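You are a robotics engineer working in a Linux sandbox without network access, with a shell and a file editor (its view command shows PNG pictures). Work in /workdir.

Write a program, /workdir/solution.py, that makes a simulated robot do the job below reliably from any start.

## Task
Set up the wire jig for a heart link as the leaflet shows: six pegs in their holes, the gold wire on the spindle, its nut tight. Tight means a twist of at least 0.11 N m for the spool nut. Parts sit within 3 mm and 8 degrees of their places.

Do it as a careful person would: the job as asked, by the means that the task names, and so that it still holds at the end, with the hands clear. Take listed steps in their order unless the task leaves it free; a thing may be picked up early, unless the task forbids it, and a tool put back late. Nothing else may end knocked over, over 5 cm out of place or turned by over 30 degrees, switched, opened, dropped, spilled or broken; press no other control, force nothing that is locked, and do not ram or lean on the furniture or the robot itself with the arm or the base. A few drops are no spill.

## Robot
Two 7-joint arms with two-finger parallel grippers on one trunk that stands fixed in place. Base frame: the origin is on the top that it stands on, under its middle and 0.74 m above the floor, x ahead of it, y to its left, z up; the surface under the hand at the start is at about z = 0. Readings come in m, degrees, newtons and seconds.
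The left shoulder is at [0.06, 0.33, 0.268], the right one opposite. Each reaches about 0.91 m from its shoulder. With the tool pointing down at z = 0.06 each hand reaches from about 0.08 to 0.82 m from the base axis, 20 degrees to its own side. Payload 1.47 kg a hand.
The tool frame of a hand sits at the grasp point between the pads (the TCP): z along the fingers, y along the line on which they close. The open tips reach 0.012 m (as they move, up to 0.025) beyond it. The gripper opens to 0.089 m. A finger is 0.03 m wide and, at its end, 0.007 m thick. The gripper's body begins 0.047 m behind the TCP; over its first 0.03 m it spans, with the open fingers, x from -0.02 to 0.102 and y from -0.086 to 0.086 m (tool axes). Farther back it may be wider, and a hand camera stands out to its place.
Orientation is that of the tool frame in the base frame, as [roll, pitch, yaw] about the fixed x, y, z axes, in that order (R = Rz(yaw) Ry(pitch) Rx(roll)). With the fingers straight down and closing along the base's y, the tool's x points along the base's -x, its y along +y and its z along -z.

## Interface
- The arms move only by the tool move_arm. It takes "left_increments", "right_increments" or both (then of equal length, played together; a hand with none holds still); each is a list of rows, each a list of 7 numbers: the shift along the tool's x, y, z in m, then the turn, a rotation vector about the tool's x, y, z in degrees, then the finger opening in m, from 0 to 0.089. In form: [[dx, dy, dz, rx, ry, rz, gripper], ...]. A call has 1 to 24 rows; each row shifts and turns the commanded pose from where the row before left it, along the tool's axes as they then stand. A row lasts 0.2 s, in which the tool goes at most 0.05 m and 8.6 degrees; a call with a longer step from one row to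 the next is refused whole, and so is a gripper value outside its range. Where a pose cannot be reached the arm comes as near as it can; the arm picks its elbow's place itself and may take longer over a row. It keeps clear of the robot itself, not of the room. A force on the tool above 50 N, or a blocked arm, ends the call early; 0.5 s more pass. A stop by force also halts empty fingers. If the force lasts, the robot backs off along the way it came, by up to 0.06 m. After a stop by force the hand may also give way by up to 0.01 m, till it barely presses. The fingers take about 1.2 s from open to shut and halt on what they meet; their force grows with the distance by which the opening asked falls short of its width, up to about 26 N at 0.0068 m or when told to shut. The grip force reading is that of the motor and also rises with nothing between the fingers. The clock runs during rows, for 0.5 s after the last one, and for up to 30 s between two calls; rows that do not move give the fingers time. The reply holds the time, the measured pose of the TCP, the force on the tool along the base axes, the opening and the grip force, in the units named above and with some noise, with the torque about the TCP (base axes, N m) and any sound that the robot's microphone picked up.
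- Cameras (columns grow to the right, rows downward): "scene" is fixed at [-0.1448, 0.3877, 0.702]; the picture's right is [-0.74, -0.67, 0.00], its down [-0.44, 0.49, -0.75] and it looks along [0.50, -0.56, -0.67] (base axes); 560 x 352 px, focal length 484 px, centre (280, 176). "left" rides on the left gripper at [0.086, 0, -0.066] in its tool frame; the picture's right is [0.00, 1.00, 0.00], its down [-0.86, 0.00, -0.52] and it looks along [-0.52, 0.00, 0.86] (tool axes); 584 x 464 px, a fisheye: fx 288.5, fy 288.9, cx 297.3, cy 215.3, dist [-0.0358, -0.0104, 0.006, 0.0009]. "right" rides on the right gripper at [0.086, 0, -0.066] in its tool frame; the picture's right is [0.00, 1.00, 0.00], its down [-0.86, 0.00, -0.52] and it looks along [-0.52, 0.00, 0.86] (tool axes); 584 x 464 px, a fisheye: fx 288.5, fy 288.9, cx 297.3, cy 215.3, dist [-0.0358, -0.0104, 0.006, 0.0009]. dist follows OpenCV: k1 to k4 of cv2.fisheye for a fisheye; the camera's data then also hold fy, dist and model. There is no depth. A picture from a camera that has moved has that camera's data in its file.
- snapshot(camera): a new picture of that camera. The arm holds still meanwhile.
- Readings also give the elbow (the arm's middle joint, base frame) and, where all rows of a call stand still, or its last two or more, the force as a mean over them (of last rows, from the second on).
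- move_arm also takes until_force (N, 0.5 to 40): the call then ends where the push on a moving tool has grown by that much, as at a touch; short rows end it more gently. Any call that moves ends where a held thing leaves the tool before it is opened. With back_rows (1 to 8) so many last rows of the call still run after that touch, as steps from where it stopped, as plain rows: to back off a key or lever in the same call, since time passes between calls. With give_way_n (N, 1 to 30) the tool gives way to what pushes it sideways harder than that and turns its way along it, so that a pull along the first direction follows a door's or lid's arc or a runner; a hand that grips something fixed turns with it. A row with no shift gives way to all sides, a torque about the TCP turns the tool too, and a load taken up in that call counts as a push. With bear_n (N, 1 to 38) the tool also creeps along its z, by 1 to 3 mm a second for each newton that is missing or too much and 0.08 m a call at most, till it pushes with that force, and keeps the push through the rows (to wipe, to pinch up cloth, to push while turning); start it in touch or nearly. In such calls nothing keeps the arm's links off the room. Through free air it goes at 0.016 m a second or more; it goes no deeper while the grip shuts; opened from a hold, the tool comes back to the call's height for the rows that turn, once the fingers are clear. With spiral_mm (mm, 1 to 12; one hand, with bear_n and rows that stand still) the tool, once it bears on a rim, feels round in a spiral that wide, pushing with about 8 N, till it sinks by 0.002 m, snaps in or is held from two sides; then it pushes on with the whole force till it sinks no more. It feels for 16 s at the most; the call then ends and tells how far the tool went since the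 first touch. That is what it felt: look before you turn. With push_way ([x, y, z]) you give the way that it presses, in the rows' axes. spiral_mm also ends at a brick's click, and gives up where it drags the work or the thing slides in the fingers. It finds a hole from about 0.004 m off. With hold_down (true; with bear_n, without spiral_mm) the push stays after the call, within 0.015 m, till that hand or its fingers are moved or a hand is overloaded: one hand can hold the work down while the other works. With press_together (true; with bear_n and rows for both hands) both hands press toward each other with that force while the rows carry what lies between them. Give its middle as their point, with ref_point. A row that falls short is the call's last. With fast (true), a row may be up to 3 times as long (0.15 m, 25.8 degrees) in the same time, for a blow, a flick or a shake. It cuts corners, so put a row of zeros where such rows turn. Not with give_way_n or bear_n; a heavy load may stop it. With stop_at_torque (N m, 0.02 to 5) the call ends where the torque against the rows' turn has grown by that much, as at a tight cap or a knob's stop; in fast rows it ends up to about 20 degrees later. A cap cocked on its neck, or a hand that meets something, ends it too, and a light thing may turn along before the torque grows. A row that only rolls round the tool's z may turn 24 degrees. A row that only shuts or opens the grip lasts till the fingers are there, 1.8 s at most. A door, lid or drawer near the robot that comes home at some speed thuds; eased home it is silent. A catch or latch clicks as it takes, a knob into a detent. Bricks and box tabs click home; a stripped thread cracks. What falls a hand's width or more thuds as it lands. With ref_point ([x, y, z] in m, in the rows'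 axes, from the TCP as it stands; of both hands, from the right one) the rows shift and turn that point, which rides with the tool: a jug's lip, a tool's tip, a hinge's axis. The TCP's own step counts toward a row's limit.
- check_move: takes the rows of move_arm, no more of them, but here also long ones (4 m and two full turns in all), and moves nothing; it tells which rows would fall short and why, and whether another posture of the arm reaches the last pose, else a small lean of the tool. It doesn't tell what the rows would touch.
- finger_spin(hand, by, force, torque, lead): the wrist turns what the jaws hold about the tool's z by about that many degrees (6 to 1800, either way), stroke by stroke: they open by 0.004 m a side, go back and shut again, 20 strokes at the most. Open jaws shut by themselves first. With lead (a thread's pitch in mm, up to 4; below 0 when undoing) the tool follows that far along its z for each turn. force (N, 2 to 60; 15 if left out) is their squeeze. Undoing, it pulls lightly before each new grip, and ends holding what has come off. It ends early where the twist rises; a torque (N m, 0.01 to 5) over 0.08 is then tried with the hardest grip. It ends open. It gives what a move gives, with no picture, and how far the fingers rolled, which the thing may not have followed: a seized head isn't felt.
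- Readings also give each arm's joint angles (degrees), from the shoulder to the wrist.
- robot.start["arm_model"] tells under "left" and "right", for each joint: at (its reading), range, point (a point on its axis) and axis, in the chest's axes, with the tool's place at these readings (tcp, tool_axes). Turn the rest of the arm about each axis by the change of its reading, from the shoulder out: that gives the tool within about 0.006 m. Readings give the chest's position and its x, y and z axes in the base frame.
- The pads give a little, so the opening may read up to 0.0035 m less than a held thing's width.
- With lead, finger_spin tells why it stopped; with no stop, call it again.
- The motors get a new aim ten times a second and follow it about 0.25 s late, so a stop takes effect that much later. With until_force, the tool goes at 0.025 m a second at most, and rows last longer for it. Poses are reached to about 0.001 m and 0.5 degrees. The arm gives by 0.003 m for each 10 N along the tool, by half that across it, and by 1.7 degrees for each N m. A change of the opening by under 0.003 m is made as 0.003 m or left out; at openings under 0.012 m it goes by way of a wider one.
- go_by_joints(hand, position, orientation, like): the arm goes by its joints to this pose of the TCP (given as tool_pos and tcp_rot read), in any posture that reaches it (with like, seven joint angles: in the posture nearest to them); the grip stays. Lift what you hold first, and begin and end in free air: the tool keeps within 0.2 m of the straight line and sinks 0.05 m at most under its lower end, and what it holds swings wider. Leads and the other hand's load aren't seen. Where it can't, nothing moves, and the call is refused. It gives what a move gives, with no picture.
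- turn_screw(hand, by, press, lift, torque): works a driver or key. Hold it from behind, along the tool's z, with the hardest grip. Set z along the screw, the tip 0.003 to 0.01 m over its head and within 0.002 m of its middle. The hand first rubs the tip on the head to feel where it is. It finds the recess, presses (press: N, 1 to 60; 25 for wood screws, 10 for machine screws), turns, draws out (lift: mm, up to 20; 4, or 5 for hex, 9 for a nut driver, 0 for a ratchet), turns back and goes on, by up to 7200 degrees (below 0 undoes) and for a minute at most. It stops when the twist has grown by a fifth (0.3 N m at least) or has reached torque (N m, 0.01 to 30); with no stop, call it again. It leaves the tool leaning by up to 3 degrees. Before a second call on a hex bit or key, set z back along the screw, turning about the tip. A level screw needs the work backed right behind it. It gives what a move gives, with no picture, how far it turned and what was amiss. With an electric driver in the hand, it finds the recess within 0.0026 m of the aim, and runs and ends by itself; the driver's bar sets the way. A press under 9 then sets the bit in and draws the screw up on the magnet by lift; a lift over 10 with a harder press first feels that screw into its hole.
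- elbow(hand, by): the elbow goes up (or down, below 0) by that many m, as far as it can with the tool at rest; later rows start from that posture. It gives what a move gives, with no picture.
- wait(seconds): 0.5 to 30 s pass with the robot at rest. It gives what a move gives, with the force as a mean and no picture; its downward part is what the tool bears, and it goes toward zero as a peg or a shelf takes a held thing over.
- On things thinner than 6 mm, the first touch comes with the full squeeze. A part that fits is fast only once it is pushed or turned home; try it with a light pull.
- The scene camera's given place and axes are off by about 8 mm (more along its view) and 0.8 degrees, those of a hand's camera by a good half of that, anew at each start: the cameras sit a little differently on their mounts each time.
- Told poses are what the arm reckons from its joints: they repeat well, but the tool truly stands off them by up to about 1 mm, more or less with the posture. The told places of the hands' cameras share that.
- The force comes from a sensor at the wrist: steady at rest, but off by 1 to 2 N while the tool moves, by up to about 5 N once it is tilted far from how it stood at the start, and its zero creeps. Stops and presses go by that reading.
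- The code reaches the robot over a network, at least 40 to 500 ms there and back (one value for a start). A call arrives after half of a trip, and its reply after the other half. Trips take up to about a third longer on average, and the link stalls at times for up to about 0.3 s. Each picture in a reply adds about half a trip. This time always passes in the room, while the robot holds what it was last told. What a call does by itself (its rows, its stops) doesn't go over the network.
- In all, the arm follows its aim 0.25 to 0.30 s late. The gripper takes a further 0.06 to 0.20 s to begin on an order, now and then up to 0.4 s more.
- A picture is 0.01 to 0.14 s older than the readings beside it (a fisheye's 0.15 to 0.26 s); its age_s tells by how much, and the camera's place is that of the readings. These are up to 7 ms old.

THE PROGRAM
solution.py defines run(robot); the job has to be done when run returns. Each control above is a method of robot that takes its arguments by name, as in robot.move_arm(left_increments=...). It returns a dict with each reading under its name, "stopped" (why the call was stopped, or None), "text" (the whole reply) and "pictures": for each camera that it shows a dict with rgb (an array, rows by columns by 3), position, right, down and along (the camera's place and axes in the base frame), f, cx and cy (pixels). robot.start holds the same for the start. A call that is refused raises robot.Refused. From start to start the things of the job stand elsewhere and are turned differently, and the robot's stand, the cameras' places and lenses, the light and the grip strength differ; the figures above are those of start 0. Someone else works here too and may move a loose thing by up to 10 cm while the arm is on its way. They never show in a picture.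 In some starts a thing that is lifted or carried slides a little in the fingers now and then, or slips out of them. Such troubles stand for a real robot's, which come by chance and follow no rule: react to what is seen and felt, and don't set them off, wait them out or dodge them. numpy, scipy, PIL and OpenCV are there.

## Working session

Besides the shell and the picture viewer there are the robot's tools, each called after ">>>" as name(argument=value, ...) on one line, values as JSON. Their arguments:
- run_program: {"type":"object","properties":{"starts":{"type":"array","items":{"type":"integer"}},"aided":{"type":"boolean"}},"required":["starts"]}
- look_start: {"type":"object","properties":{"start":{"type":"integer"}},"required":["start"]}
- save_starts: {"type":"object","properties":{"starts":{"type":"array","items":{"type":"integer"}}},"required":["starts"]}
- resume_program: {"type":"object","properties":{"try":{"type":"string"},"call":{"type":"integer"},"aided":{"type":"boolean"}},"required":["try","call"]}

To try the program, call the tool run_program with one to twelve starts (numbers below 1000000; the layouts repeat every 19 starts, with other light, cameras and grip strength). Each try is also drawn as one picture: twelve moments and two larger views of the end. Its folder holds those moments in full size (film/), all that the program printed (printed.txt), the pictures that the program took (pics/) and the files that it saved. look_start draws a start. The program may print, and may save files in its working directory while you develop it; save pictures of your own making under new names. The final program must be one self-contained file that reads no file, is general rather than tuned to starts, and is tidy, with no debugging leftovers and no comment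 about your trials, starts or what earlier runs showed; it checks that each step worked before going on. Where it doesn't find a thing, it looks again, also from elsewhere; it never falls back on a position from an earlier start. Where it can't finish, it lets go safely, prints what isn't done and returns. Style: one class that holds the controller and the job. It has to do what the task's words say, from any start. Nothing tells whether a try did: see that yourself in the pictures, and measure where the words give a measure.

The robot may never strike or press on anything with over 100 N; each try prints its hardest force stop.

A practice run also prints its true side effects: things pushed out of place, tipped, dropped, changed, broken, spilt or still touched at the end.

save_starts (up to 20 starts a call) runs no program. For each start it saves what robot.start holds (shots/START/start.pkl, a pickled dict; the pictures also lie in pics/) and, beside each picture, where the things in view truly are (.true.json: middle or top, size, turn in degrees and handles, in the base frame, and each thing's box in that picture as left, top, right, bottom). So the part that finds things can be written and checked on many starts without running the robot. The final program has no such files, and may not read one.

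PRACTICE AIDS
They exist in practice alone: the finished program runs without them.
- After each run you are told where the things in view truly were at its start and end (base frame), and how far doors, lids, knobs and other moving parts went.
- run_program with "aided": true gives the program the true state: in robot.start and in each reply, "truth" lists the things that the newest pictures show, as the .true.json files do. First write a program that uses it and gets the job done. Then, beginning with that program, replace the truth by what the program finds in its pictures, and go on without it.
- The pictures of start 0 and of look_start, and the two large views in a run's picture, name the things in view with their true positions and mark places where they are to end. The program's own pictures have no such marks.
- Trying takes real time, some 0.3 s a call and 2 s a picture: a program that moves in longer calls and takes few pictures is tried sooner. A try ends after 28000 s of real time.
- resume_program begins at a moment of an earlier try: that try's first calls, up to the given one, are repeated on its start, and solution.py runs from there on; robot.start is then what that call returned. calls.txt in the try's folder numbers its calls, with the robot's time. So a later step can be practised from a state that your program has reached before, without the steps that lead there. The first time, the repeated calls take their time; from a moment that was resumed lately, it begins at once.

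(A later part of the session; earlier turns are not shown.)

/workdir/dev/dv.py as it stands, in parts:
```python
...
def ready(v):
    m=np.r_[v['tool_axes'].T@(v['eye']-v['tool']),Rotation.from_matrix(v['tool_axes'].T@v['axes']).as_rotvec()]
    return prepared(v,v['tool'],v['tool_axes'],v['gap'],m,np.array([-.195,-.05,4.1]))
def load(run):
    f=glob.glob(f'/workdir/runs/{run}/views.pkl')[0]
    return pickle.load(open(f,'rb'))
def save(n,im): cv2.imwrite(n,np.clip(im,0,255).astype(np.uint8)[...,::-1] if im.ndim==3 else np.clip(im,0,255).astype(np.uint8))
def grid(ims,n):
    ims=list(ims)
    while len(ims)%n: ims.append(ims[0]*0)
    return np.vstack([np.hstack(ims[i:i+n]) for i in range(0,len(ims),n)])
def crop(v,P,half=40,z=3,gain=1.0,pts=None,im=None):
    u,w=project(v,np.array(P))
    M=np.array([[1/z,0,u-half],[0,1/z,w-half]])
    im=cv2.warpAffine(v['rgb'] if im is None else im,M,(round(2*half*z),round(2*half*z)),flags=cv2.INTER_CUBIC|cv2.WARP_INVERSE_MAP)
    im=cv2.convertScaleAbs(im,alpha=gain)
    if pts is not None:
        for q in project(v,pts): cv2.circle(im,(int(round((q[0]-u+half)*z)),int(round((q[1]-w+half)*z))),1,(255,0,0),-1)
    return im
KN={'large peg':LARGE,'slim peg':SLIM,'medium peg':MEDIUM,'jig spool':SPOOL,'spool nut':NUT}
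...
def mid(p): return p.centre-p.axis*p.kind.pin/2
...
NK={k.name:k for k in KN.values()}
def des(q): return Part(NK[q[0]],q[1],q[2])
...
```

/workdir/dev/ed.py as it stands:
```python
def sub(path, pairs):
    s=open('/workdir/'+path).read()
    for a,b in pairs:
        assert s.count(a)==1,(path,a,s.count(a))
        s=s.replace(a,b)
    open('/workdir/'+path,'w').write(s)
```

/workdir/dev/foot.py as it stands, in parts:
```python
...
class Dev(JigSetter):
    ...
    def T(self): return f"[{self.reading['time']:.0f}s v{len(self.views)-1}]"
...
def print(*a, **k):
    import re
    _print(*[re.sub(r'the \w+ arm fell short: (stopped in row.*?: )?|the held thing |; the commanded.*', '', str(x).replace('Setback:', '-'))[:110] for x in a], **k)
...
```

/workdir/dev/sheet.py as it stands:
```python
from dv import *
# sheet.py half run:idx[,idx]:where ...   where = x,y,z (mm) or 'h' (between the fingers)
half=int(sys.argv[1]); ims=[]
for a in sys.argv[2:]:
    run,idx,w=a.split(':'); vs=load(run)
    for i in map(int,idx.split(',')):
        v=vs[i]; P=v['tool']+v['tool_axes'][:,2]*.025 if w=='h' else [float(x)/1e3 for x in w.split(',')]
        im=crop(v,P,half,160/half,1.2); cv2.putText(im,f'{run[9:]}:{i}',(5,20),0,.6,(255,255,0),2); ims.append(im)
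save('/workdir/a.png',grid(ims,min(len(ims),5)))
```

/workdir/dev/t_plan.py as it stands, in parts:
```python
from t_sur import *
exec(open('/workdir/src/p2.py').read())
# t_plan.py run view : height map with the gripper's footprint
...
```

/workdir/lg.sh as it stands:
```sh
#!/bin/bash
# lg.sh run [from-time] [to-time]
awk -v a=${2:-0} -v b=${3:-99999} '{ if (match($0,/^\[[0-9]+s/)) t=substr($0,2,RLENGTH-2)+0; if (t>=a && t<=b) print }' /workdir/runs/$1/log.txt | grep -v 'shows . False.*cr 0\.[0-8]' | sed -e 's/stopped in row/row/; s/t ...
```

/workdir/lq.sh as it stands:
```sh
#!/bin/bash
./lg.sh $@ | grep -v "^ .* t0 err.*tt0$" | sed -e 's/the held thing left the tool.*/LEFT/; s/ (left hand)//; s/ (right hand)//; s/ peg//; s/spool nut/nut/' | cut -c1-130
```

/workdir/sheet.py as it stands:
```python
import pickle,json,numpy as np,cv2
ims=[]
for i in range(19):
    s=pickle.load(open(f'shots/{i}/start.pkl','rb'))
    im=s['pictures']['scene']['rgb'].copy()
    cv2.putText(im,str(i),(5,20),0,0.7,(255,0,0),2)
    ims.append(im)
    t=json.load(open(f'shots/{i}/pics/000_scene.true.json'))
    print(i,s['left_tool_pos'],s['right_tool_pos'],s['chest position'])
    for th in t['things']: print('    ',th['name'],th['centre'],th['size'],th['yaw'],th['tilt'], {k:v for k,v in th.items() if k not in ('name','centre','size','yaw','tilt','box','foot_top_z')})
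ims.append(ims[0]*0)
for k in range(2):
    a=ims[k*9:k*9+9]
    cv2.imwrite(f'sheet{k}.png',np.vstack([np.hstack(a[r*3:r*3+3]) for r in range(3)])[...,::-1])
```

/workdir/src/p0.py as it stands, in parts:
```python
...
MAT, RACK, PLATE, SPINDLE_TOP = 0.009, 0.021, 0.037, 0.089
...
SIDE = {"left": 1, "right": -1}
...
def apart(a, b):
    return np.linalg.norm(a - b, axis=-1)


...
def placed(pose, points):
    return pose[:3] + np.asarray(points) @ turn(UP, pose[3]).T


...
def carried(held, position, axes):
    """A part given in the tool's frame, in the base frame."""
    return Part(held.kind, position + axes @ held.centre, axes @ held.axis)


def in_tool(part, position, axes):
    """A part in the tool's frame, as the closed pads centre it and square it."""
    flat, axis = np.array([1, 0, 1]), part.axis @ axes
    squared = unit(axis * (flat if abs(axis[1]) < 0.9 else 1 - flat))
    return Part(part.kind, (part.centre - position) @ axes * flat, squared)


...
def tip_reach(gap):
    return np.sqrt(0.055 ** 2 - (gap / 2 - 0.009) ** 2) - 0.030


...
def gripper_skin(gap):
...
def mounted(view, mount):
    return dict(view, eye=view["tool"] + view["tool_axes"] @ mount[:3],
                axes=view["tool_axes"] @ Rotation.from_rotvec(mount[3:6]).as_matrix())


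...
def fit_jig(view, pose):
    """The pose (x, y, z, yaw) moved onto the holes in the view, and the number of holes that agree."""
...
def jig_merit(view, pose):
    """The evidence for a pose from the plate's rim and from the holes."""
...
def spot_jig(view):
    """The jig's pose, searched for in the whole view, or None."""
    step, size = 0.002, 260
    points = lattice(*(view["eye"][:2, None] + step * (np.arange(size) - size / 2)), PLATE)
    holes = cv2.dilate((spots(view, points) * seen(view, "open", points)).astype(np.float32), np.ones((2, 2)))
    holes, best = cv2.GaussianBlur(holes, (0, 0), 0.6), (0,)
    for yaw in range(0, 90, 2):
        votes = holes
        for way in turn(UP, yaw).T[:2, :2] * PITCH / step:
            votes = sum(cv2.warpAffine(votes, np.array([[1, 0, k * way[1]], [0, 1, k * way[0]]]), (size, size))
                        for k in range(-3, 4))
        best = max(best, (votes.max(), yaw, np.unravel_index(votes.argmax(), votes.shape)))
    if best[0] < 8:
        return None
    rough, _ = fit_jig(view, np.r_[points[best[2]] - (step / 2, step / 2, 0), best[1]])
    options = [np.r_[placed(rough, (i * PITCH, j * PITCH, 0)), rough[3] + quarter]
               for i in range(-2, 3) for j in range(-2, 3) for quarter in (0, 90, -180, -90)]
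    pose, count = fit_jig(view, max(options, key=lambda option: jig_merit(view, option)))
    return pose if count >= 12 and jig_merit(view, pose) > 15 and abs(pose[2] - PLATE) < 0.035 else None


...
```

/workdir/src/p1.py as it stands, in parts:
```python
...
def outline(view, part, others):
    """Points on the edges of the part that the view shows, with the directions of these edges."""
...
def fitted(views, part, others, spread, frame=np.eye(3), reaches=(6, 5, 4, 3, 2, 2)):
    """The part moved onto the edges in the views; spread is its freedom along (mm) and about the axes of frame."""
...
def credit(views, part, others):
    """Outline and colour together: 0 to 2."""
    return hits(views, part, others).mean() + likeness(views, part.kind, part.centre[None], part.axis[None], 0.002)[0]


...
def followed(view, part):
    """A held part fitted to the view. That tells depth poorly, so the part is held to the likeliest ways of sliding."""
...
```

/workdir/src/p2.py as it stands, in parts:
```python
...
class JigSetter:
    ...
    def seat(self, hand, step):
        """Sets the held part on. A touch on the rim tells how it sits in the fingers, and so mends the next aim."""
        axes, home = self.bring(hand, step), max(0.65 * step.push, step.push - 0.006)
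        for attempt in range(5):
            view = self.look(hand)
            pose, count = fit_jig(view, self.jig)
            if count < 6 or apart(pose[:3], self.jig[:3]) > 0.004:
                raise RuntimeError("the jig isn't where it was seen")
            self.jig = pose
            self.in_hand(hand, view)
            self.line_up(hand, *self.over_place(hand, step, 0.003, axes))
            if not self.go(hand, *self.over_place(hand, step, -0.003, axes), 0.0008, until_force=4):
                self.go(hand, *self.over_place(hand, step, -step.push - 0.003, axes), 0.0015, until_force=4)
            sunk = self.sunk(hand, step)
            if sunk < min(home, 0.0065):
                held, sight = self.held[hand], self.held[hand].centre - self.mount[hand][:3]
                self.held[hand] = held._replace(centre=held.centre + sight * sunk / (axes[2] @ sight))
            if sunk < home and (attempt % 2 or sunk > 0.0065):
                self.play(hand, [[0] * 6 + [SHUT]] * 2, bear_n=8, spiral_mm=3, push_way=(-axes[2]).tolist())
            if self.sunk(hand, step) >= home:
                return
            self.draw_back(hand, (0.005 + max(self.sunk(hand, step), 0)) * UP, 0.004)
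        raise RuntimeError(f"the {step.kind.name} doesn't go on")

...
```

```bash
cd /workdir; for s in 101 104 107 108 113; do echo == $s; ./lq.sh 030_start$s | grep -B7 -A2 -E "SETBACK.*(reached|seen|close)" | grep -v '^--' | cut -c1-125; done
```

```text
== 101
[412s v49] close left slim [290.2 320.2 35.] t0 err[0.2 0.2 -0.] tt0 gap 8.1 local [-0.4 0. 26.5]
[421s v50] in_hand d [0.9 -0. 0.2] ang 10.1 cr 1.54 foot 70.6 err[0.8 0.2 -0.4] tt1
[426s v51] in_hand d [-0. 0. -0.] ang 10.1 cr 1.67 foot 43.0 err[1. 0.3 -0.] tt0
[433s v51] stop left [316.3 37. 77.1] [0.0, -0.5, 0.7] row 6: touch
[437s v52] shows 2 True [-0.2 -0.1 -0.2] t 0 cr 1.35
[437s v52] STEP 3 slim
[445s v53] plan slim [326.2 250.5 13.] t90 err[0.1 0.9 -0.] tt90 NONE 0
[445s v53] SETBACK the slim can't be reached do/do/fetch/pick_up/close_look/plan/plan
[510s v63] survey 10 views cpu 32 done [0, 1, 2] jig [335.1 52.3 36.1 -0.2] 
 slim [326. 249.5 13.1] t90 err[0. 0.1 0.1] tt90
[1263s v133] plan nut [285.6 -234.2 16.5] t0 err[-0.4 -0.2 -0.5] tt0 -> seat right rho 262 lean 0 gap 43 
[1274s v134] close right nut [285.7 -234.2 16.5] t0 err[-0.3 -0.2 -0.5] tt0 gap 26.7 local [0. 0.1 22.4]
[1282s v135] in_hand d [-0.4 -0. 0.] ang 0.1 cr 1.77 foot 121.0 err[0.1 -0.7 0.6] tt0
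[1288s v136] in_hand d [0.2 0. 0.] ang -0.0 cr 1.70 foot 95.2 err[-0.2 -0.2 -0.3] tt0
[1295s v136] stop right [334.7 -41.9 114.2] [0.2, 0.3, -0.2] row 3: touch
[1450s v136] tighten True dz -8.5
[1453s v137] shows 7 False [-0.3 -0.1 0.8] t 2 cr 1.02
[1453s v137] SETBACK the nut isn't seen in its place do/do
[1482s v141] shows 7 True [-0.1 -0.1 0.4] t 1 cr 1.70
[1482s v141] shows 7 0.006 False [0. -0.1 -1.1] t 1 cr 1.10
== 104
[355s v42] stop left [346.1 379.6 119.7] [-0.1, -0.2, 0.2] FORCED: LEFT
[355s v42] SETBACK the left arm fell short: FORCED: LEFT
[421s v52] survey 10 views cpu 34 done [0, 1, 2] jig [334.7 101.8 36.7 0.] 
 medium [335.6 399.1 15.] t90 err[-0. -0.4 -0.] tt90
 slim [339.5 377.4 13.] t90 err[-0.5 -0.4 0.] tt90
[421s v52] STEP 3 slim
[457s v53] plan slim [339.3 377.2 13.] t90 err[-0.6 -0.6 0.] tt90 NONE 0
[457s v53] SETBACK the slim can't be reached do/do/fetch/pick_up/close_look/plan/plan
[518s v63] survey 10 views cpu 37 done [0, 1, 2] jig [334.8 101.9 36.8 0.1] 
 medium [335.9 399.9 15.] t90 err[0.3 0.4 0.] tt90
[709s v75] in_hand d [-0.7 0. -0.] ang 0.2 cr 1.02 foot 103.2 err[0.7 2.6 0.2] tt10
[715s v76] in_hand d [-0. 0. 0.4] ang 0.3 cr 1.01 foot 42.6 err[0.4 2.7 -0.4] tt10
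[719s v76] stop right [321.6 116. 86.5] [-0.4, 0.3, 0.6] row 9: touch
[721s v77] in_hand d [0. 0. -0.] ang 0.2 cr 1.00 foot 42.3 err[0.5 2.4 0.3] tt10
[726s v77] stop right [321.8 116. 86.7] [-0.6, 0.2, 0.5] row 7: touch
[734s v77] stop right [320.6 113.4 80.2] [-0.1, 0.3, 0.4] row 2: it sank and bears again, or is held fro | 
[739s v78] shows 3 False [-0.2 -0.4 0.3] t 2 cr 0.85
[739s v78] SETBACK the slim isn't seen in its place do/do
[803s v88] survey 10 views cpu 28 done [0, 1, 2] jig [334.6 101.9 36.6 0.1] 
 medium [442.3 405.1 15.] t90 err[-0.1 0.7 0.] tt90
== 107
[578s v72] plan spool [266.9 -226.8 28.5] t0 err[0.9 0.2 -0.5] tt0 -> seat right rho 198 lean -10 gap 68 
[587s v73] plan spool [266.7 -226.6 28.4] t0 err[0.7 0.4 -0.6] tt0 -> seat right rho 198 lean -10 gap 68 
[599s v74] close right spool [266.6 -226.6 28.3] t0 err[0.6 0.4 -0.7] tt0 gap 51.2 local [-0. -0.6 24.2]
[607s v75] in_hand d [0.4 0. -0.1] ang -9.8 cr 1.58 foot 108.8 err[0.7 0.7 0.4] tt0
[611s v76] in_hand d [0. 0. -0.] ang -9.8 cr 1.76 foot 94.3 err[0.8 0.9 -0.1] tt0
[622s v76] stop right [285.3 -138.4 97.6] [-0.6, 0.9, -0.5] row 24: touch
[645s v77] shows 6 False [-0.4 0.3 1.] t 1 cr 0.98
[645s v77] SETBACK the spool isn't seen in its place do/do
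[670s v81] shows 6 True [-0.2 -0.1 0.6] t 0 cr 1.72
[708s v87] survey 10 views cpu 9 done [0, 1, 2, 3, 4, 5, 6] jig [285.2 -50.7 36.3 -1.4] 
== 108
[444s v57] shows 5 True [0. 0.1 -0.7] t 2 cr 1.49
[444s v57] STEP 6 spool
[453s v58] plan spool [233.8 -201.7 28.5] t0 err[-0.2 0.3 -0.5] tt0 -> seat right rho 188 lean -10 gap 68 
[461s v59] plan spool [234. -202. 28.6] t0 err[0. -0. -0.4] tt0 -> seat right rho 189 lean -10 gap 68 
[475s v60] close right spool [234.2 -202.2 28.8] t0 err[0.2 -0.2 -0.2] tt0 gap 49.5 local [0.4 0. 23.7]
[482s v61] in_hand d [-0.3 0. 0.] ang -10.2 cr 1.66 foot 109.7 err[-0.1 -0.7 0.3] tt0
[486s v62] in_hand d [0. 0. -0.] ang -10.2 cr 1.64 foot 108.4 err[-0.2 -0.6 0.] tt0
[492s v64] SETBACK the jig isn't seen do/do/seat/bring/find_jig
[510s v64] put_down spool [334.9 -344.6 29.2] t0 no 0
[569s v74] survey 10 views cpu 19 done [0, 1, 2, 3, 4, 5] jig [285.2 1.8 36.8 -0.1] 
== 113
[403s v42] SETBACK the left arm fell short: FORCED: LEFT
[480s v52] survey 10 views cpu 33 done [0, 1, 2] jig [335.4 -96.6 36.3 0.8] 
 slim [349.6 127.7 13.] t90 err[1.9 0.4 -0.] tt90
[480s v52] STEP 3 slim
[517s v53] plan slim [349.7 128.5 13.] t90 err[1.7 1.1 -0.] tt90 -> move left rho 215 lean 0 gap 53 
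[526s v54] plan slim [350.1 128.7 13.] t90 err[2.3 1.3 0.] tt90 -> move left rho 215 lean -15 gap 54 
[545s v55] close left slim [350. 128.6 13.] t90 err[2.1 1.2 0.] tt90 gap 15.8 local [11.5 1.4 29.]
[545s v55] SETBACK the fingers didn't close on the slim do/do/fetch/pick_up/close_on/close_on
[696s v71] survey 16 views cpu 81 done [0, 1, 2] jig [335.1 -96.9 36.2 0.8] 
 slim [343.9 137.1 13.] t90 err[-0.1 0.1 -0.] tt90
[1582s v150] in_hand d [0.1 0. -0.] ang 0.0 cr 1.43 foot 94.2 err[0.7 2. -0.3] tt0
[1586s v150] stop right [336. -192.2 117.2] [1.5, -0.5, -0.9] row 8: touch
[1588s v151] in_hand d [0.1 0. 0.] ang -0.1 cr 1.47 foot 93.4 err[0.6 2.4 -0.1] tt0
[1592s v151] stop right [335.8 -192.6 118.] [1.5, -0.6, -0.8] row 7: touch
[1605s v151] stop right [333. -192.3 112.8] [1.3, -1.4, 0.0] row 2: it sank and bears again, or is held fro | 
[1760s v151] tighten True dz -8.6
[1763s v152] shows 7 False [-0.7 -1.1 0.4] t 2 cr 0.85
[1763s v152] SETBACK the nut isn't seen in its place do/do
[1794s v156] shows 7 True [0.5 -0.4 0.2] t 2 cr 1.73
[1794s v156] shows 7 0.006 True [0.4 0.2 -1.6] t 2 cr 1.20
```

```bash
cd /workdir/dev; python3 - <<'E'
from dv import *
vs=load('030_start108'); ims=[]
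for i in (61,62,63,64):
    v=ready(vs[i]); p=spot_jig(v); print(i,vs[i]['jig'],p,None if p is None else (fit_jig(v,p)[1],jig_merit(v,p)), jig_merit(v,vs[60]['jig']),fit_jig(v,vs[60]['jig']))
    ims.append(vs[i]['rgb'])
vs=load('030_start107')
ims+=[vs[76]['rgb'],vs[77]['rgb']]
save('/workdir/a.png',grid(ims,3))
E
awk '$2>608 && $2<647' ../runs/030_start107/calls.txt
```

```text
61 [0.2847 0.0018 0.0372 0.0792] [ 0.2852 -0.0123  0.0368 -0.2132] (17, np.float32(23.13266)) 26.557726 (array([ 0.2853,  0.0017,  0.0368, -0.2134]), 17)
62 [ 0.2852 -0.0123  0.0368 -0.2132] [ 0.2853 -0.0263  0.0371 -0.1952] (14, np.float32(16.386984)) 25.7 (array([ 0.2854,  0.0017,  0.0371, -0.1951]), 14)
63 [ 0.2853 -0.0263  0.0371 -0.1952] None None 22.8 (array([ 0.2854,  0.0017,  0.037 , -0.1776]), 12)
64 [ 0.2853 -0.0263  0.0371 -0.1952] None None 22.677647 (array([ 0.2851,  0.0019,  0.0368, -0.1292]), 12)
415 609.9 s move_arm
416 611.0 s wait
417 611.1 s snapshot
418 612.4 s move_arm
419 613.2 s move_arm
420 614.0 s move_arm
421 616.2 s move_arm
422 621.6 s move_arm
423 640.3 s move_arm
424 641.7 s move_arm
425 643.5 s move_arm
426 644.6 s wait
427 644.7 s snapshot
428 646.5 s wait
```

View /workdir/a.png

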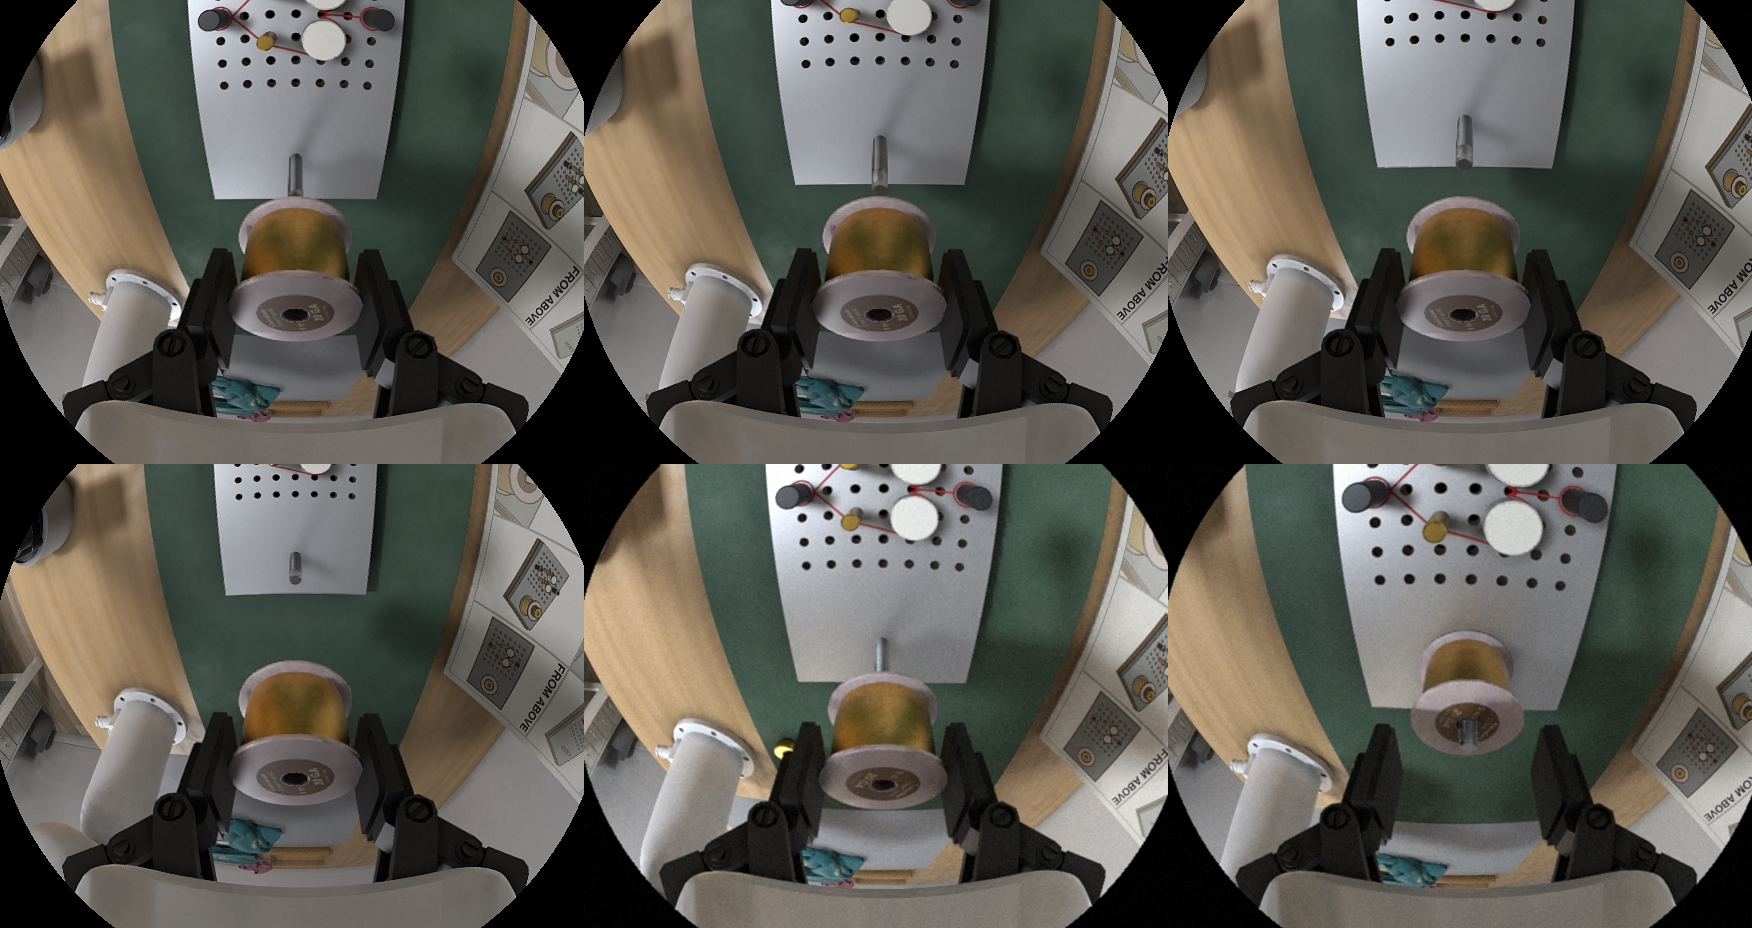

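```bash
cd /workdir/dev; sed -i 's/for i in range(-2, 3) for j in range(-2, 3) for quarter/for i in range(-5, 6) for j in range(-5, 6) for quarter/' ../src/p0.py; python3 - <<'E'
from dv import *
vs=load('030_start108')
for i in (61,62,63,64):
    v=ready(vs[i]); t=time.time(); p=spot_jig(v); print(i,p,time.time()-t)
ims=[]
for r,idx in (('030_start113',(149,150,151)),('030_start104',(75,76,77))):
    vs=load(r)
    for i in idx:
        v=ready(vs[i]); p=carried(des(v['held']),v['tool'],v['tool_axes']); print(v['held'],v['gap'],v['tool_axes'][:,0].round(2))
        ims+= [crop(v,p.centre,60,2.6,1.3,outline(v,p,[])[0])]
save('/workdir/a.png',grid(ims,6))
E
cd ..; ./lq.sh 030_start113 1500 1590; ./lq.sh 030_start104 660 712
```

```text
61 [ 0.2853  0.0017  0.0368 -0.2132] 1.1309547424316406
62 [ 0.2854  0.0017  0.0371 -0.1952] 1.1814982891082764
63 [ 0.2854  0.0017  0.037  -0.1775] 1.178067684173584
64 [ 0.2851  0.0019  0.0368 -0.1291] 1.1138503551483154
('spool nut', array([ 0.0008, -0.    ,  0.0222]), array([ 0.0001, -0.    , -1.    ])) 0.0274 [-0.01  1.   -0.  ]
('spool nut', array([0.0011, 0.    , 0.0222]), array([-0.0002,  0.    , -1.    ])) 0.0274 [-0.02  1.    0.01]
('spool nut', array([ 0.0019, -0.    ,  0.0214]), array([ 0.0004,  0.    , -1.    ])) 0.0274 [-0.02  1.   -0.  ]
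('slim peg', array([0.0001, 0.    , 0.0251]), array([ 0.0031,  0.    , -1.    ])) 0.0081 [-0.  1. -0.]
('slim peg', array([-0.0007,  0.    ,  0.0251]), array([ 0.0043,  0.    , -1.    ])) 0.0081 [-0.  1.  0.]
('slim peg', array([-0.0006, -0.    ,  0.0254]), array([ 0.0054,  0.    , -1.    ])) 0.0081 [0.01 1.   0.  ]
[1513s v142] close right spool [372.8 -276.1 28.3] t0 err[1.8 0.9 -0.7] tt0 gap 50.8 local [0.4 0.2 22.5]
[1519s v143] in_hand d [0.1 0. -0.] ang 0.2 cr 1.32 foot 108.1 err[0.3 1.1 -0.3] tt0
[1524s v144] in_hand d [-0. 0. -0.] ang 0.2 cr 1.32 foot 94.1 err[0.9 1.5 -0.3] tt0
[1537s v144] stop right [336.1 -190.9 79.] [1.5, -0.6, -0.3] row 11: touch
[1542s v145] shows 6 True [0.4 0.1 0.4] t 1 cr 1.78
[1542s v145] STEP 7 nut
[1547s v146] plan nut [290.8 -384.8 16.5] t0 err[0.8 -0.8 -0.5] tt0 -> seat right rho 298 lean 0 gap 43 
[1556s v147] plan nut [291.1 -384.1 16.4] t0 err[1.1 -0.1 -0.6] tt0 -> seat right rho 298 lean 0 gap 43 
[1568s v148] close right nut [291.5 -383.5 16.3] t0 err[1.5 0.5 -0.7] tt0 gap 27.4 local [0.8 -0.2 22.2]
[1577s v149] in_hand d [0.3 0. -0.] ang -0.0 cr 1.41 foot 121.4 err[0.9 1.3 -0.1] tt0
[1582s v150] in_hand d [0.1 0. -0.] ang 0.0 cr 1.43 foot 94.2 err[0.7 2. -0.3] tt0
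[1586s v150] stop right [336. -192.2 117.2] [1.5, -0.5, -0.9] row 8: touch
[1588s v151] in_hand d [0.1 0. 0.] ang -0.1 cr 1.47 foot 93.4 err[0.6 2.4 -0.1] tt0
[663s v72] close left slim [439. 210. 13.] t90 err[0.5 0.3 0.] tt90 gap 8.1 local [-18.3 -0.2 22.5]
[687s v74] close right slim [369.8 0.1 239.7] t90 err[-0.2 0.1 -0.4] tt90 gap 8.1 local [0.1 0.5 25.1]
[709s v75] in_hand d [-0.7 0. -0.] ang 0.2 cr 1.02 foot 103.2 err[0.7 2.6 0.2] tt10
```

View /workdir/a.png

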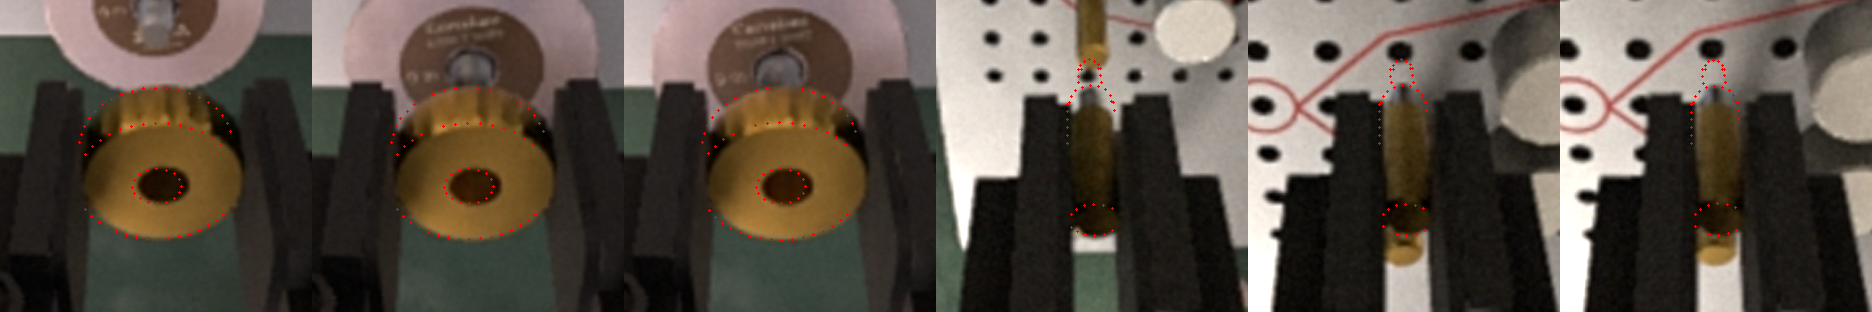

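```bash
cd /workdir/dev; cat > t_cal4.py <<'E'
from dv import *
for r in sys.argv[1:]:
  vs=load(r)
  for hand in SIDE:
    idx=[i for i,v in enumerate(vs) if 'calibrate' in v['tag'] and v['hand']==hand][-5:]
    v=[v for v in vs if v['hand']==hand][-1]; m=np.r_[v['tool_axes'].T@(v['eye']-v['tool']),Rotation.from_matrix(v['tool_axes'].T@v['axes']).as_rotvec()]
    V=[mounted(ready(vs[i]),m) for i in idx]; P=np.array([spot_jig(v) for v in V]); t=[t for i in idx for t in vs[i]['truth'] if t['name']=='wire jig'][0]
    # lateral offset of held parts
    off=[]
    for v in vs:
        if v['hand']==hand and v['held'] and 'seat' in v['tag'] and 'bring' not in v['tag']:
            w=ready(v); p=followed(w,carried(des(v['held']),v['tool'],v['tool_axes']))
            q=fitted([w],p,[],(.01,2,.01,.01,.01,.01),v['tool_axes'],(4,3,2,2)); off.append(((q.centre-v['tool'])@v['tool_axes'])[1]*1e3)
    print(r[9:],hand,'spread',(np.ptp(P,axis=0)*(1e3,1e3,1e3,1)).round(1),'mean err',((P.mean(0)[:3]-(t['centre'][0],t['centre'][1]+.032,PLATE))*1e3).round(1),'held y',np.round(off,1))
E
python3 t_cal4.py 030_start113 030_start107 030_start104 030_start81 030_start116 030_start118; cd ..; grep -h 'in_hand' runs/030*/log.txt | grep -E 'foot (4[0-9]|9[0-9])' | sed 's/.*err\[//; s/\].*//' | python3 -c "
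import sys,numpy as np
a=np.array([[float(x) for x in l.split()] for l in sys.stdin if 'in_hand' not in l]); print(len(a),np.percentile(np.hypot(a[:,0],a[:,1]),[50,80,90,95]))"; grep -c 'sank and bears\|spiral\|felt' runs/030*/log.txt
```

```text
113 left spread [0.4 0.  0.6 0.1] mean err [0.7 0.3 0.2] held y [ 0.3  0.2 -0. ]
113 right spread [0.2 0.2 0.8 0.3] mean err [0.7 1.3 0. ] held y [0.3 1.2 1.2 1.  1.2 1.2]
107 left spread [0.1 0.  0.3 0.1] mean err [-0.2  0.1 -0. ] held y [ 0.  -0.1  0.9  0.8 -0.3 -0. ]
107 right spread [0.4 0.3 0.5 0.1] mean err [0.2 0.3 0.2] held y [-0.2 -0.2 -0.3]
104 left spread [0.1 0.2 0.4 0.1] mean err [-0.  -0.2  0.1] held y [-0.1  0.3  0.1 -0.2]
104 right spread [0.2 0.1 0.4 0.1] mean err [ 0.1 -0.1  0.1] held y [0.8 0.9 0.8 0.9 0.8 0.4 0.3 0.4]
81 left spread [0.6 0.1 0.3 0.1] mean err [ 0.2  0.4 -0.1] held y [-0.  -0.2  0.1  0.4  0.4  0.2  0.2  0.1  0.1]
81 right spread [0.4 0.1 0.4 0. ] mean err [-0.5  0.2  0.2] held y [-0.1 -0. ]
116 left spread [0.2 0.1 0.2 0.2] mean err [0.1 0.1 0. ] held y [0.7 0.9 0.8 0.7 1. ]
116 right spread [0.2 0.1 0.6 0.1] mean err [ 0.4 -0.6  0. ] held y [0.3 0.1 0. ]
118 left spread [0.3 0.2 0.3 0.1] mean err [ 0.2 -0.1  0.1] held y [-0.1 -0.2 -0.3 -0.4  0.3 -0.2 -0.1]
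118 right spread [0.1 0.2 0.4 0.1] mean err [ 0.1 -0.  -0.1] held y [-0.1]
107 [0.60827625 1.2140739  1.8099315  2.15406592]
runs/030_start101/log.txt:0
runs/030_start104/log.txt:1
runs/030_start105/log.txt:1
runs/030_start107/log.txt:1
runs/030_start108/log.txt:0
runs/030_start110/log.txt:0
runs/030_start111/log.txt:1
runs/030_start113/log.txt:1
runs/030_start116/log.txt:0
runs/030_start117/log.txt:0
runs/030_start118/log.txt:0
runs/030_start81/log.txt:2
```

```bash
cd /workdir/dev; cat > t_rel.py <<'E'
from dv import *
rows=[]
for r in [x.split('/')[-1] for x in sorted(glob.glob('/workdir/runs/030*')+glob.glob('/workdir/runs/025*')) if glob.glob(x+'/views.pkl')]:
    vs=load(r); J=[t for v in vs for t in v['truth'] or [] if t['name']=='wire jig']; last=-9
    for i,v in enumerate(vs):
        if v['held'] and 'seat' in v['tag'] and 'bring' not in v['tag']:
            if i==last+1: last=i; continue
            last=i
            w=ready(v); p=followed(w,carried(des(v['held']),v['tool'],v['tool_axes'])); jig,c=fit_jig(w,v['jig'])
            ts=[t for t in v['truth'] if KN.get(t['name']) is p.kind]; tj=[t for t in v['truth'] if t['name']=='wire jig']
            if not ts or not tj: continue
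            t=min(ts,key=lambda t:apart(mid(p),np.array(t['centre'])))
            q=carried(in_tool(p,v['tool'],v['tool_axes']),v['tool'],v['tool_axes'])
            je=placed(jig,(0,-.032,0))-tj[0]['centre']; je[2]=jig[2]-PLATE
            A=(mid(q)-t['centre']-je)@v['tool_axes']*1e3; y=((p.centre-v['tool'])@v['tool_axes'])[1]*1e3
            if abs(A).max()<8: rows.append((r,i,p.kind.name,A,y,credit([w],p,[]),t['tilt']))
pickle.dump(rows,open('/tmp/rel.pkl','wb'))
for k in NK:
    R=[x for x in rows if x[2]==k]; A=np.array([x[3] for x in R]); y=np.array([x[4] for x in R])
    print(k,len(R),'rms x,y,z',np.sqrt((A**2).mean(0)).round(2),'mean',A.mean(0).round(2),'y with share .5,1:',[np.sqrt(((A[:,1]+s*y)**2).mean()).round(2) for s in (.5,1)],'rms y meas %.2f'%y.std())
for x in rows:
    if abs(x[3]).max()>1.7 or x[6]>3: print(x[0],x[1],x[2],x[3].round(1),round(x[4],1),round(x[5],2),x[6])
E
python3 t_rel.py
```

```text
large peg 42 rms x,y,z [0.9  0.34 0.85] mean [0.43 0.06 0.01] y with share .5,1: [np.float64(0.33), np.float64(0.35)] rms y meas 0.22
slim peg 41 rms x,y,z [0.82 0.37 1.31] mean [0.17 0.07 0.49] y with share .5,1: [np.float64(0.4), np.float64(0.52)] rms y meas 0.38
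medium peg 40 rms x,y,z [0.68 0.33 0.63] mean [-0.04  0.01  0.18] y with share .5,1: [np.float64(0.32), np.float64(0.35)] rms y meas 0.22
spool 20 rms x,y,z [0.4 0.4 0.4] mean [ 0.06  0.04 -0.19] y with share .5,1: [np.float64(0.44), np.float64(0.53)] rms y meas 0.35
spool nut 20 rms x,y,z [0.6  0.4  0.77] mean [ 0.15 -0.1  -0.36] y with share .5,1: [np.float64(0.47), np.float64(0.58)] rms y meas 0.34
025_start84 62 large peg [ 3.7  0.2 -2.7] -0.4 1.25 5
025_start91 83 medium peg [-1.7 -0.2  2.1] 0.1 1.58 1
025_start92 65 slim peg [-1.1  0.5  2.1] -0.4 1.55 0
030_start104 76 slim peg [3.2 0.  0.4] 0.6 1.07 10
030_start107 39 slim peg [-1.2  0.3  4.3] 0.8 1.0 1
030_start110 150 slim peg [-0.1  0.3  5.7] -0.7 1.04 0
030_start111 49 large peg [ 2.6 -0.  -3.1] 0.3 1.42 1
030_start81 94 spool nut [ 1.4 -0.7 -2.3] 0.0 1.54 1
```

```bash
cd /workdir; for r in runs/024* runs/025* runs/030*; do awk -v r=${r#runs/} '/STEP/{s=($3=="STEP" && $4==6); z=""} s&&/stop/&&!/FORCED|left the/{z=z" "$1 $7"|"$NF} s&&/shows 6/{print r,z,$1,$5; s=0}' <(sed 's/\[ */[/g; s/  */ /g' $r/log.txt) ; done | cut -c1-150 | sed 's/| / /g'
```

```text
024_start58  [850s78.4]| [854s True
024_start59  [1218s78.2]| [1222s True
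024_start60  [496s79.4]| [500s True
024_start63  [750s True
024_start66  [1283s True
024_start67  [685s True
024_start69  [1479s79.2]| [1483s True
025_start80  [596s78.8]| [601s True
025_start83  [1282s79.4]| [1286s True
025_start89  [824s78.2]| [829s True
025_start90  [470s78.1]| [475s True
025_start91  [847s79.4]| [852s True
025_start92  [1010s78.| [1015s True
025_start93  [1113s117.9]| [1126s76.8]| [1131s True
025_start94  [642s77.1]| [648s True
030_start101  [1245s78.7]| [1250s True
030_start104  [1148s79.5]| [1153s True
030_start105  [992s79.5]| [996s True
030_start107  [622s97.6]| [645s False
030_start108  [631s79.| [635s True
030_start110  [1720s77.9]| [1725s True
030_start111  [1005s118.2]| [1016s77.1]| [1020s True
030_start113  [1537s79.| [1542s True
030_start116  [604s78.3]| [609s True
030_start117  [694s79.4]| [698s True
030_start118  [654s78.3]| [658s True
030_start81  [613s79.| [617s True
```

```bash
cd /workdir; python3 - <<'E'
import sys; sys.path.insert(0,'dev')
from ed import sub
sub('src/p2.py',[('max(0.65 * step.push, step.push - 0.006)','0.65 * step.push')])
E
for s in 105 110 111; do echo == $s; ./lq.sh 030_start$s | grep -B4 -A2 -E "SETBACK.*(reached|seen|close)" | grep -v '^--' | cut -c1-125; done
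```

```text
== 105
[125s v21] STEP 0 large
[161s v22] plan large [308.6 202.8 27.] t0 err[-0.4 -0.2 0.] tt0 -> seat left rho 147 lean 0 gap 38 
[169s v23] plan large [308.6 202.8 27.] t0 err[43.6 -16.2 0.] tt0 -> seat left rho 147 lean 0 gap 38 
[182s v24] close left large [308.5 202.8 27.] t0 err[43.5 -16.2 0.] tt0 gap 29.9 local [-0.5 -0.4 21.6]
[182s v24] SETBACK the fingers didn't close on the large do/do/fetch/pick_up/close_on/close_on
[238s v34] survey 10 views cpu 54 done [] jig [284.7 101.8 37. 0.2] 
 large [385.1 209. 17.1] t180 err[-0.9 0. 0.1] tt180
== 110
[659s v68] STEP 3 slim
[669s v69] plan slim [330.2 -377.7 13.] t90 err[-1. -0.5 -0.] tt90 -> pass right rho 202 lean 0 gap 24 
[675s v70] plan slim [330.2 -377.9 13.] t90 err[-0.9 -0.7 0.] tt90 -> pass right rho 202 lean 0 gap 24 
[688s v71] close right slim [330.2 -377.9 13.] t90 err[89. -27.7 0.] tt90 gap 16.0 local [-18.2 0.1 21.8]
[688s v71] SETBACK the fingers didn't close on the slim do/do/fetch/pick_up/close_on/close_on
[821s v87] survey 16 views cpu 69 done [0, 1, 2] jig [285.1 -49. 37.3 0.] 
 slim [241.9 -352.7 13.] t90 err[-0.3 -0.5 -0.] tt90
[821s v87] STEP 3 slim
[856s v88] plan slim [241.6 -352.5 13.] t90 err[-0.6 -0.2 -0.] tt90 NONE 0
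[856s v88] SETBACK the slim can't be reached do/do/fetch/pick_up/close_look/plan/plan
[994s v104] survey 16 views cpu 73 done [0, 1, 2] jig [284.7 -49.2 37. 0.1] 
 slim [242. -352.7 13.] t90 err[-0.3 -0.4 -0.] tt90
[1180s v121] STEP 3 slim
[1209s v122] plan slim [250.2 -354.7 13.] t90 err[-0.6 0. -0.] tt90 -> move right rho 192 lean -15 gap 54 
[1220s v123] plan slim [250. -354.8 13.] t90 err[-0.8 -0.1 0.] tt90 -> move right rho 192 lean -15 gap 54 
[1237s v124] close right slim [249.5 -354.8 13.1] t90 err[-1.2 -0.1 0.1] tt90 gap 16.0 local [5.1 3.3 29.9]
[1237s v124] SETBACK the fingers didn't close on the slim do/do/fetch/pick_up/close_on/close_on
[1370s v140] survey 16 views cpu 72 done [0, 1, 2] jig [285. -48.9 37.3 0.] 
 slim [249. -341.6 13.] t90 err[-0.5 0. 0.] tt90
== 111
[85s v15] shows 0 False [-0.8 0.5 -1.] t 1 cr 0.98
[120s v21] survey 10 views cpu 53 done [] jig [285.4 1.4 37.1 -0.5] 
[120s v21] STEP 0 large
[155s v22] plan large [259. -158.5 27.] t0 err[0. 0.5 -0.] tt0 -> seat right rho 244 lean 0 gap 38 
[161s v23] SETBACK the large isn't where it was seen do/do/fetch/pick_up/close_look
[226s v33] survey 10 views cpu 49 done [] jig [285.2 1.7 37.2 -0.5] 
 large [191.2 -146.6 20.] t90 err[-0.8 0.7 -0.] tt90
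[756s v88] close left medium [397.7 92.4 15.1] t90 err[-1.8 1.1 0.1] tt90 gap 11.8 local [-19.9 -0. 19.8]
[780s v90] close right medium [371. 1.2 241.7] t90 err[0. 1.2 -0.3] tt90 gap 11.8 local [0.2 0.3 22.4]
[794s v90] stop right [352.6 -251.9 245.3] [-0.3, -2.8, 1.1] FORCED: LEFT
[803s v91] in_hand lost
[803s v91] SETBACK the medium isn't seen in the fingers do/do/seat/bring/in_hand/in_hand
[870s v101] survey 10 views cpu 22 done [0, 1, 2, 3, 4] jig [285.3 1.8 37.2 -0.5] 
 medium [394.7 -89.4 15.] t90 err[-0.8 -1.7 0.] tt90
```

```bash
cd /workdir; ./lg.sh 030_start110 990 1240 | cut -c1-150; ./lg.sh 030_start113 515 546;  ./lg.sh 030_start113 690 800 | cut -c1-150; cd dev; python3 sheet.py 70 030_start110:122,123,124:250,-355,13 030_start113:54,55:350,128,13
```

```text
[994s v104] survey 16 views cpu 73 done [0, 1, 2] jig [284.7 -49.2 37. 0.1] 
 spool [369.4 -268.2 28.7] t0 err[-0.6 -0.2 -0.3] tt0
 spool nut [234.3 -334.1 16.5] t0 err[-0.7 -0.1 -0.5] tt0
 medium peg [352. 181.9 30.] t0 err[0. -0.1 -0.] tt0
 medium peg [400.7 234.2 30.] t0 err[-0.3 0.2 -0.] tt0
 slim peg [242. -352.7 13.] t90 err[-0.3 -0.4 -0.] tt90
[994s v104] STEP 3 slim peg
[1029s v105] plan spool nut [234.1 -334.2 16.5] t0 err[-0.9 -0.2 -0.5] tt0 -> move right rho 320 lean 15 gap 43 
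[1039s v106] plan spool nut [234.2 -334.4 16.5] t0 err[-0.8 -0.4 -0.5] tt0 -> move right rho 310 lean 30 gap 43 
[1046s v107] plan spool nut [234.2 -334.5 16.5] t0 err[-0.8 -0.5 -0.5] tt0 -> move right rho 310 lean 30 gap 43 
[1061s v108] close right spool nut [234.3 -334.5 16.6] t0 err[-0.7 -0.5 -0.4] tt0 gap 27.5 local [-9.1 0.1 21.5]
[1075s v108] stop right [366.5 -392.8 39.8] [0.7, 0.6, 0.0] row 5 (right hand): touch
[1078s v108] put_down spool nut [365.1 -390.4 16.6] t0 no 0
[1084s v109] plan slim peg [241.4 -353. 13.] t90 err[-0.9 -0.7 -0.] tt90 -> move right rho 318 lean 15 gap 54 
[1094s v110] plan slim peg [241.5 -353. 13.] t90 err[-0.7 -0.8 0.] tt90 -> move right rho 302 lean 15 gap 54 
[1109s v111] close right slim peg [242. -353.6 13.1] t90 err[-0.2 -1.4 0.1] tt90 gap 7.1 local [-9. -6.7 25.9]
[1110s v111] stop right [245.1 -348.5 48.5] [0.5, 0.5, 0.2] row 4 (right hand): the held thing left the tool; the comma | 
[1110s v111] SETBACK the right arm fell short: row 4 (right hand): the held thing left the tool; the commanded pose is now the measured one do/do/fetc
[1180s v121] survey 10 views cpu 29 done [0, 1, 2] jig [284.7 -49. 37. 0.] 
 spool [369.5 -268.4 28.8] t0 err[-0.5 -0.4 -0.2] tt0
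 spool nut [365.2 -390. 16.5] t0 err[-0.8 -0. -0.5] tt0
 medium peg [351.5 181.7 30.] t0 err[-0.5 -0.3 -0.] tt0
 medium peg [400.7 234. 30.] t0 err[-0.3 0. -0.] tt0
 slim peg [250.4 -354.7 13.] t90 err[-0.3 0. 0.] tt90
[1180s v121] STEP 3 slim peg
[1209s v122] plan slim peg [250.2 -354.7 13.] t90 err[-0.6 0. -0.] tt90 -> move right rho 192 lean -15 gap 54 
[1220s v123] plan slim peg [250. -354.8 13.] t90 err[-0.8 -0.1 0.] tt90 -> move right rho 192 lean -15 gap 54 
[1237s v124] close right slim peg [249.5 -354.8 13.1] t90 err[-1.2 -0.1 0.1] tt90 gap 16.0 local [5.1 3.3 29.9]
[1237s v124] SETBACK the fingers didn't close on the slim peg do/do/fetch/pick_up/close_on/close_on
[517s v53] plan slim peg [349.7 128.5 13.] t90 err[1.7 1.1 -0.] tt90 -> move left rho 215 lean 0 gap 53 
[526s v54] plan slim peg [350.1 128.7 13.] t90 err[2.3 1.3 0.] tt90 -> move left rho 215 lean -15 gap 54 
[545s v55] close left slim peg [350. 128.6 13.] t90 err[2.1 1.2 0.] tt90 gap 15.8 local [11.5 1.4 29.]
[545s v55] SETBACK the fingers didn't close on the slim peg do/do/fetch/pick_up/close_on/close_on
[696s v71] survey 16 views cpu 81 done [0, 1, 2] jig [335.1 -96.9 36.2 0.8] 
 spool [388.1 -287.8 28.2] t0 err[2.1 2.2 -0.8] tt0
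 spool nut [290.2 -384.4 16.5] t0 err[0.2 -0.4 -0.5] tt0
 medium peg [466. 98.2 30.] t0 err[-0. -0.8 -0.] tt0
 medium peg [303.9 255.3 30.] t0 err[-1.1 1.3 -0.] tt0
 slim peg [343.9 137.1 13.] t90 err[-0.1 0.1 -0.] tt90
[696s v71] STEP 3 slim peg
[736s v72] plan slim peg [343.8 137.3 13.] t90 err[-0.2 0.4 -0.] tt90 -> move left rho 41 lean 0 gap 52 
[746s v73] plan slim peg [343.8 137.3 13.] t90 err[0.1 0.5 -0.] tt90 -> move left rho 39 lean 0 gap 52 
[762s v74] close left slim peg [344. 137.3 13.] t90 err[0.1 0.4 0.] tt90 gap 7.9 local [-13.5 -4.1 22.3]
[778s v74] put_down slim peg [440.8 15. 12.9] t90 no 0
[784s v75] plan slim peg [439.5 14.9 13.] t90 err[0.5 0.9 -0.] tt90 -> pass left rho 42 lean 0 gap 24 
[792s v76] plan slim peg [439.5 15. 13.] t90 err[0.5 1. -0.] tt90 -> pass left rho 41 lean 0 gap 24 
```

View /workdir/a.png

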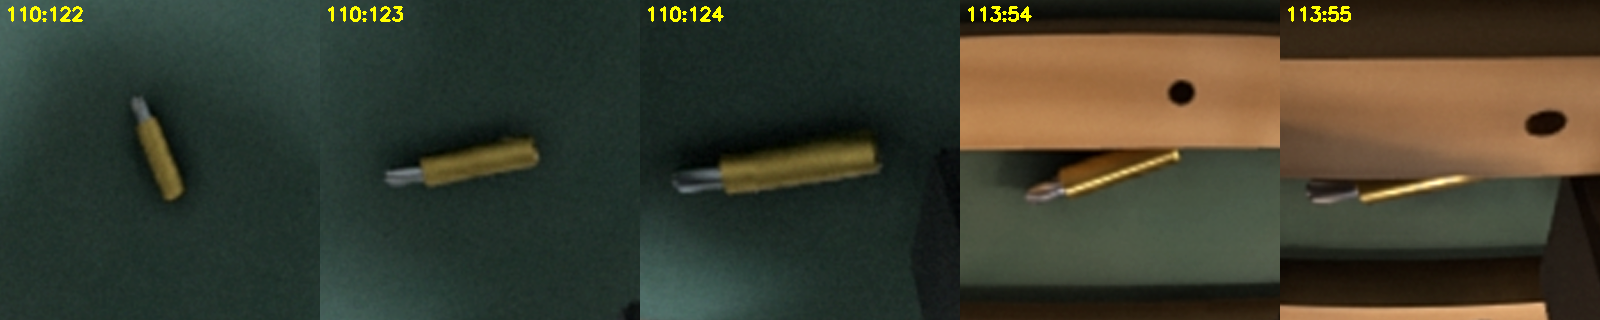

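```bash
cd /workdir/dev; python3 t_plan.py 030_start110 124 | head -3;  python3 - <<'E'
from dv import *
vs=load('030_start110'); v=vs[124]; p=des(v['loose'][-1]); print(p.centre,p.axis,v['tool'],v['tool_axes'],(p.centre-v['tool'])@v['tool_axes'],v['gap'],tip_reach(.038),tip_reach(.054))
P=v['tool']+gripper_skin(.038)@v['tool_axes'].T; print(P[P[:,2].argmin()])
E
awk '$2>1219 && $2<1238' ../runs/030_start110/calls.txt
```

```text
[('spool', array([ 369., -268.,   29.])), ('spool nut', array([ 365., -390.,   16.])), ('medium peg', array([352., 182.,  30.])), ('medium peg', array([401., 234.,  30.])), ('slim peg', array([ 250., -355.,   13.]))]
move right 0.05425567679458353 [0.009  0.0046 0.0237]
inf pass left 0.024 rho 5 [ 243.5897 -337.9731   29.7946] inf [ 260.1352 -347.7325    4.8764] -4.123568283707201
[ 0.25   -0.3548  0.013 ] [ 0.3552 -0.9348 -0.    ] [ 0.2474 -0.3509  0.0389] [[ 0.9613  0.1019 -0.2561]
 [ 0.0993 -0.9948 -0.023 ]
 [-0.2571 -0.0034 -0.9664]] [0.0087 0.0042 0.0244] 0.0544 0.024083269131959843 0.02197114584074513
[ 0.2584 -0.3768  0.0117]
677 1219.8 s wait
678 1220.0 s snapshot
679 1222.4 s check_move
680 1223.4 s move_arm
681 1224.5 s move_arm
682 1225.7 s move_arm
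683 1226.7 s move_arm
684 1230.2 s move_arm
685 1231.5 s wait
686 1231.7 s snapshot
687 1234.0 s move_arm
688 1235.3 s wait
689 1237.0 s move_arm
```

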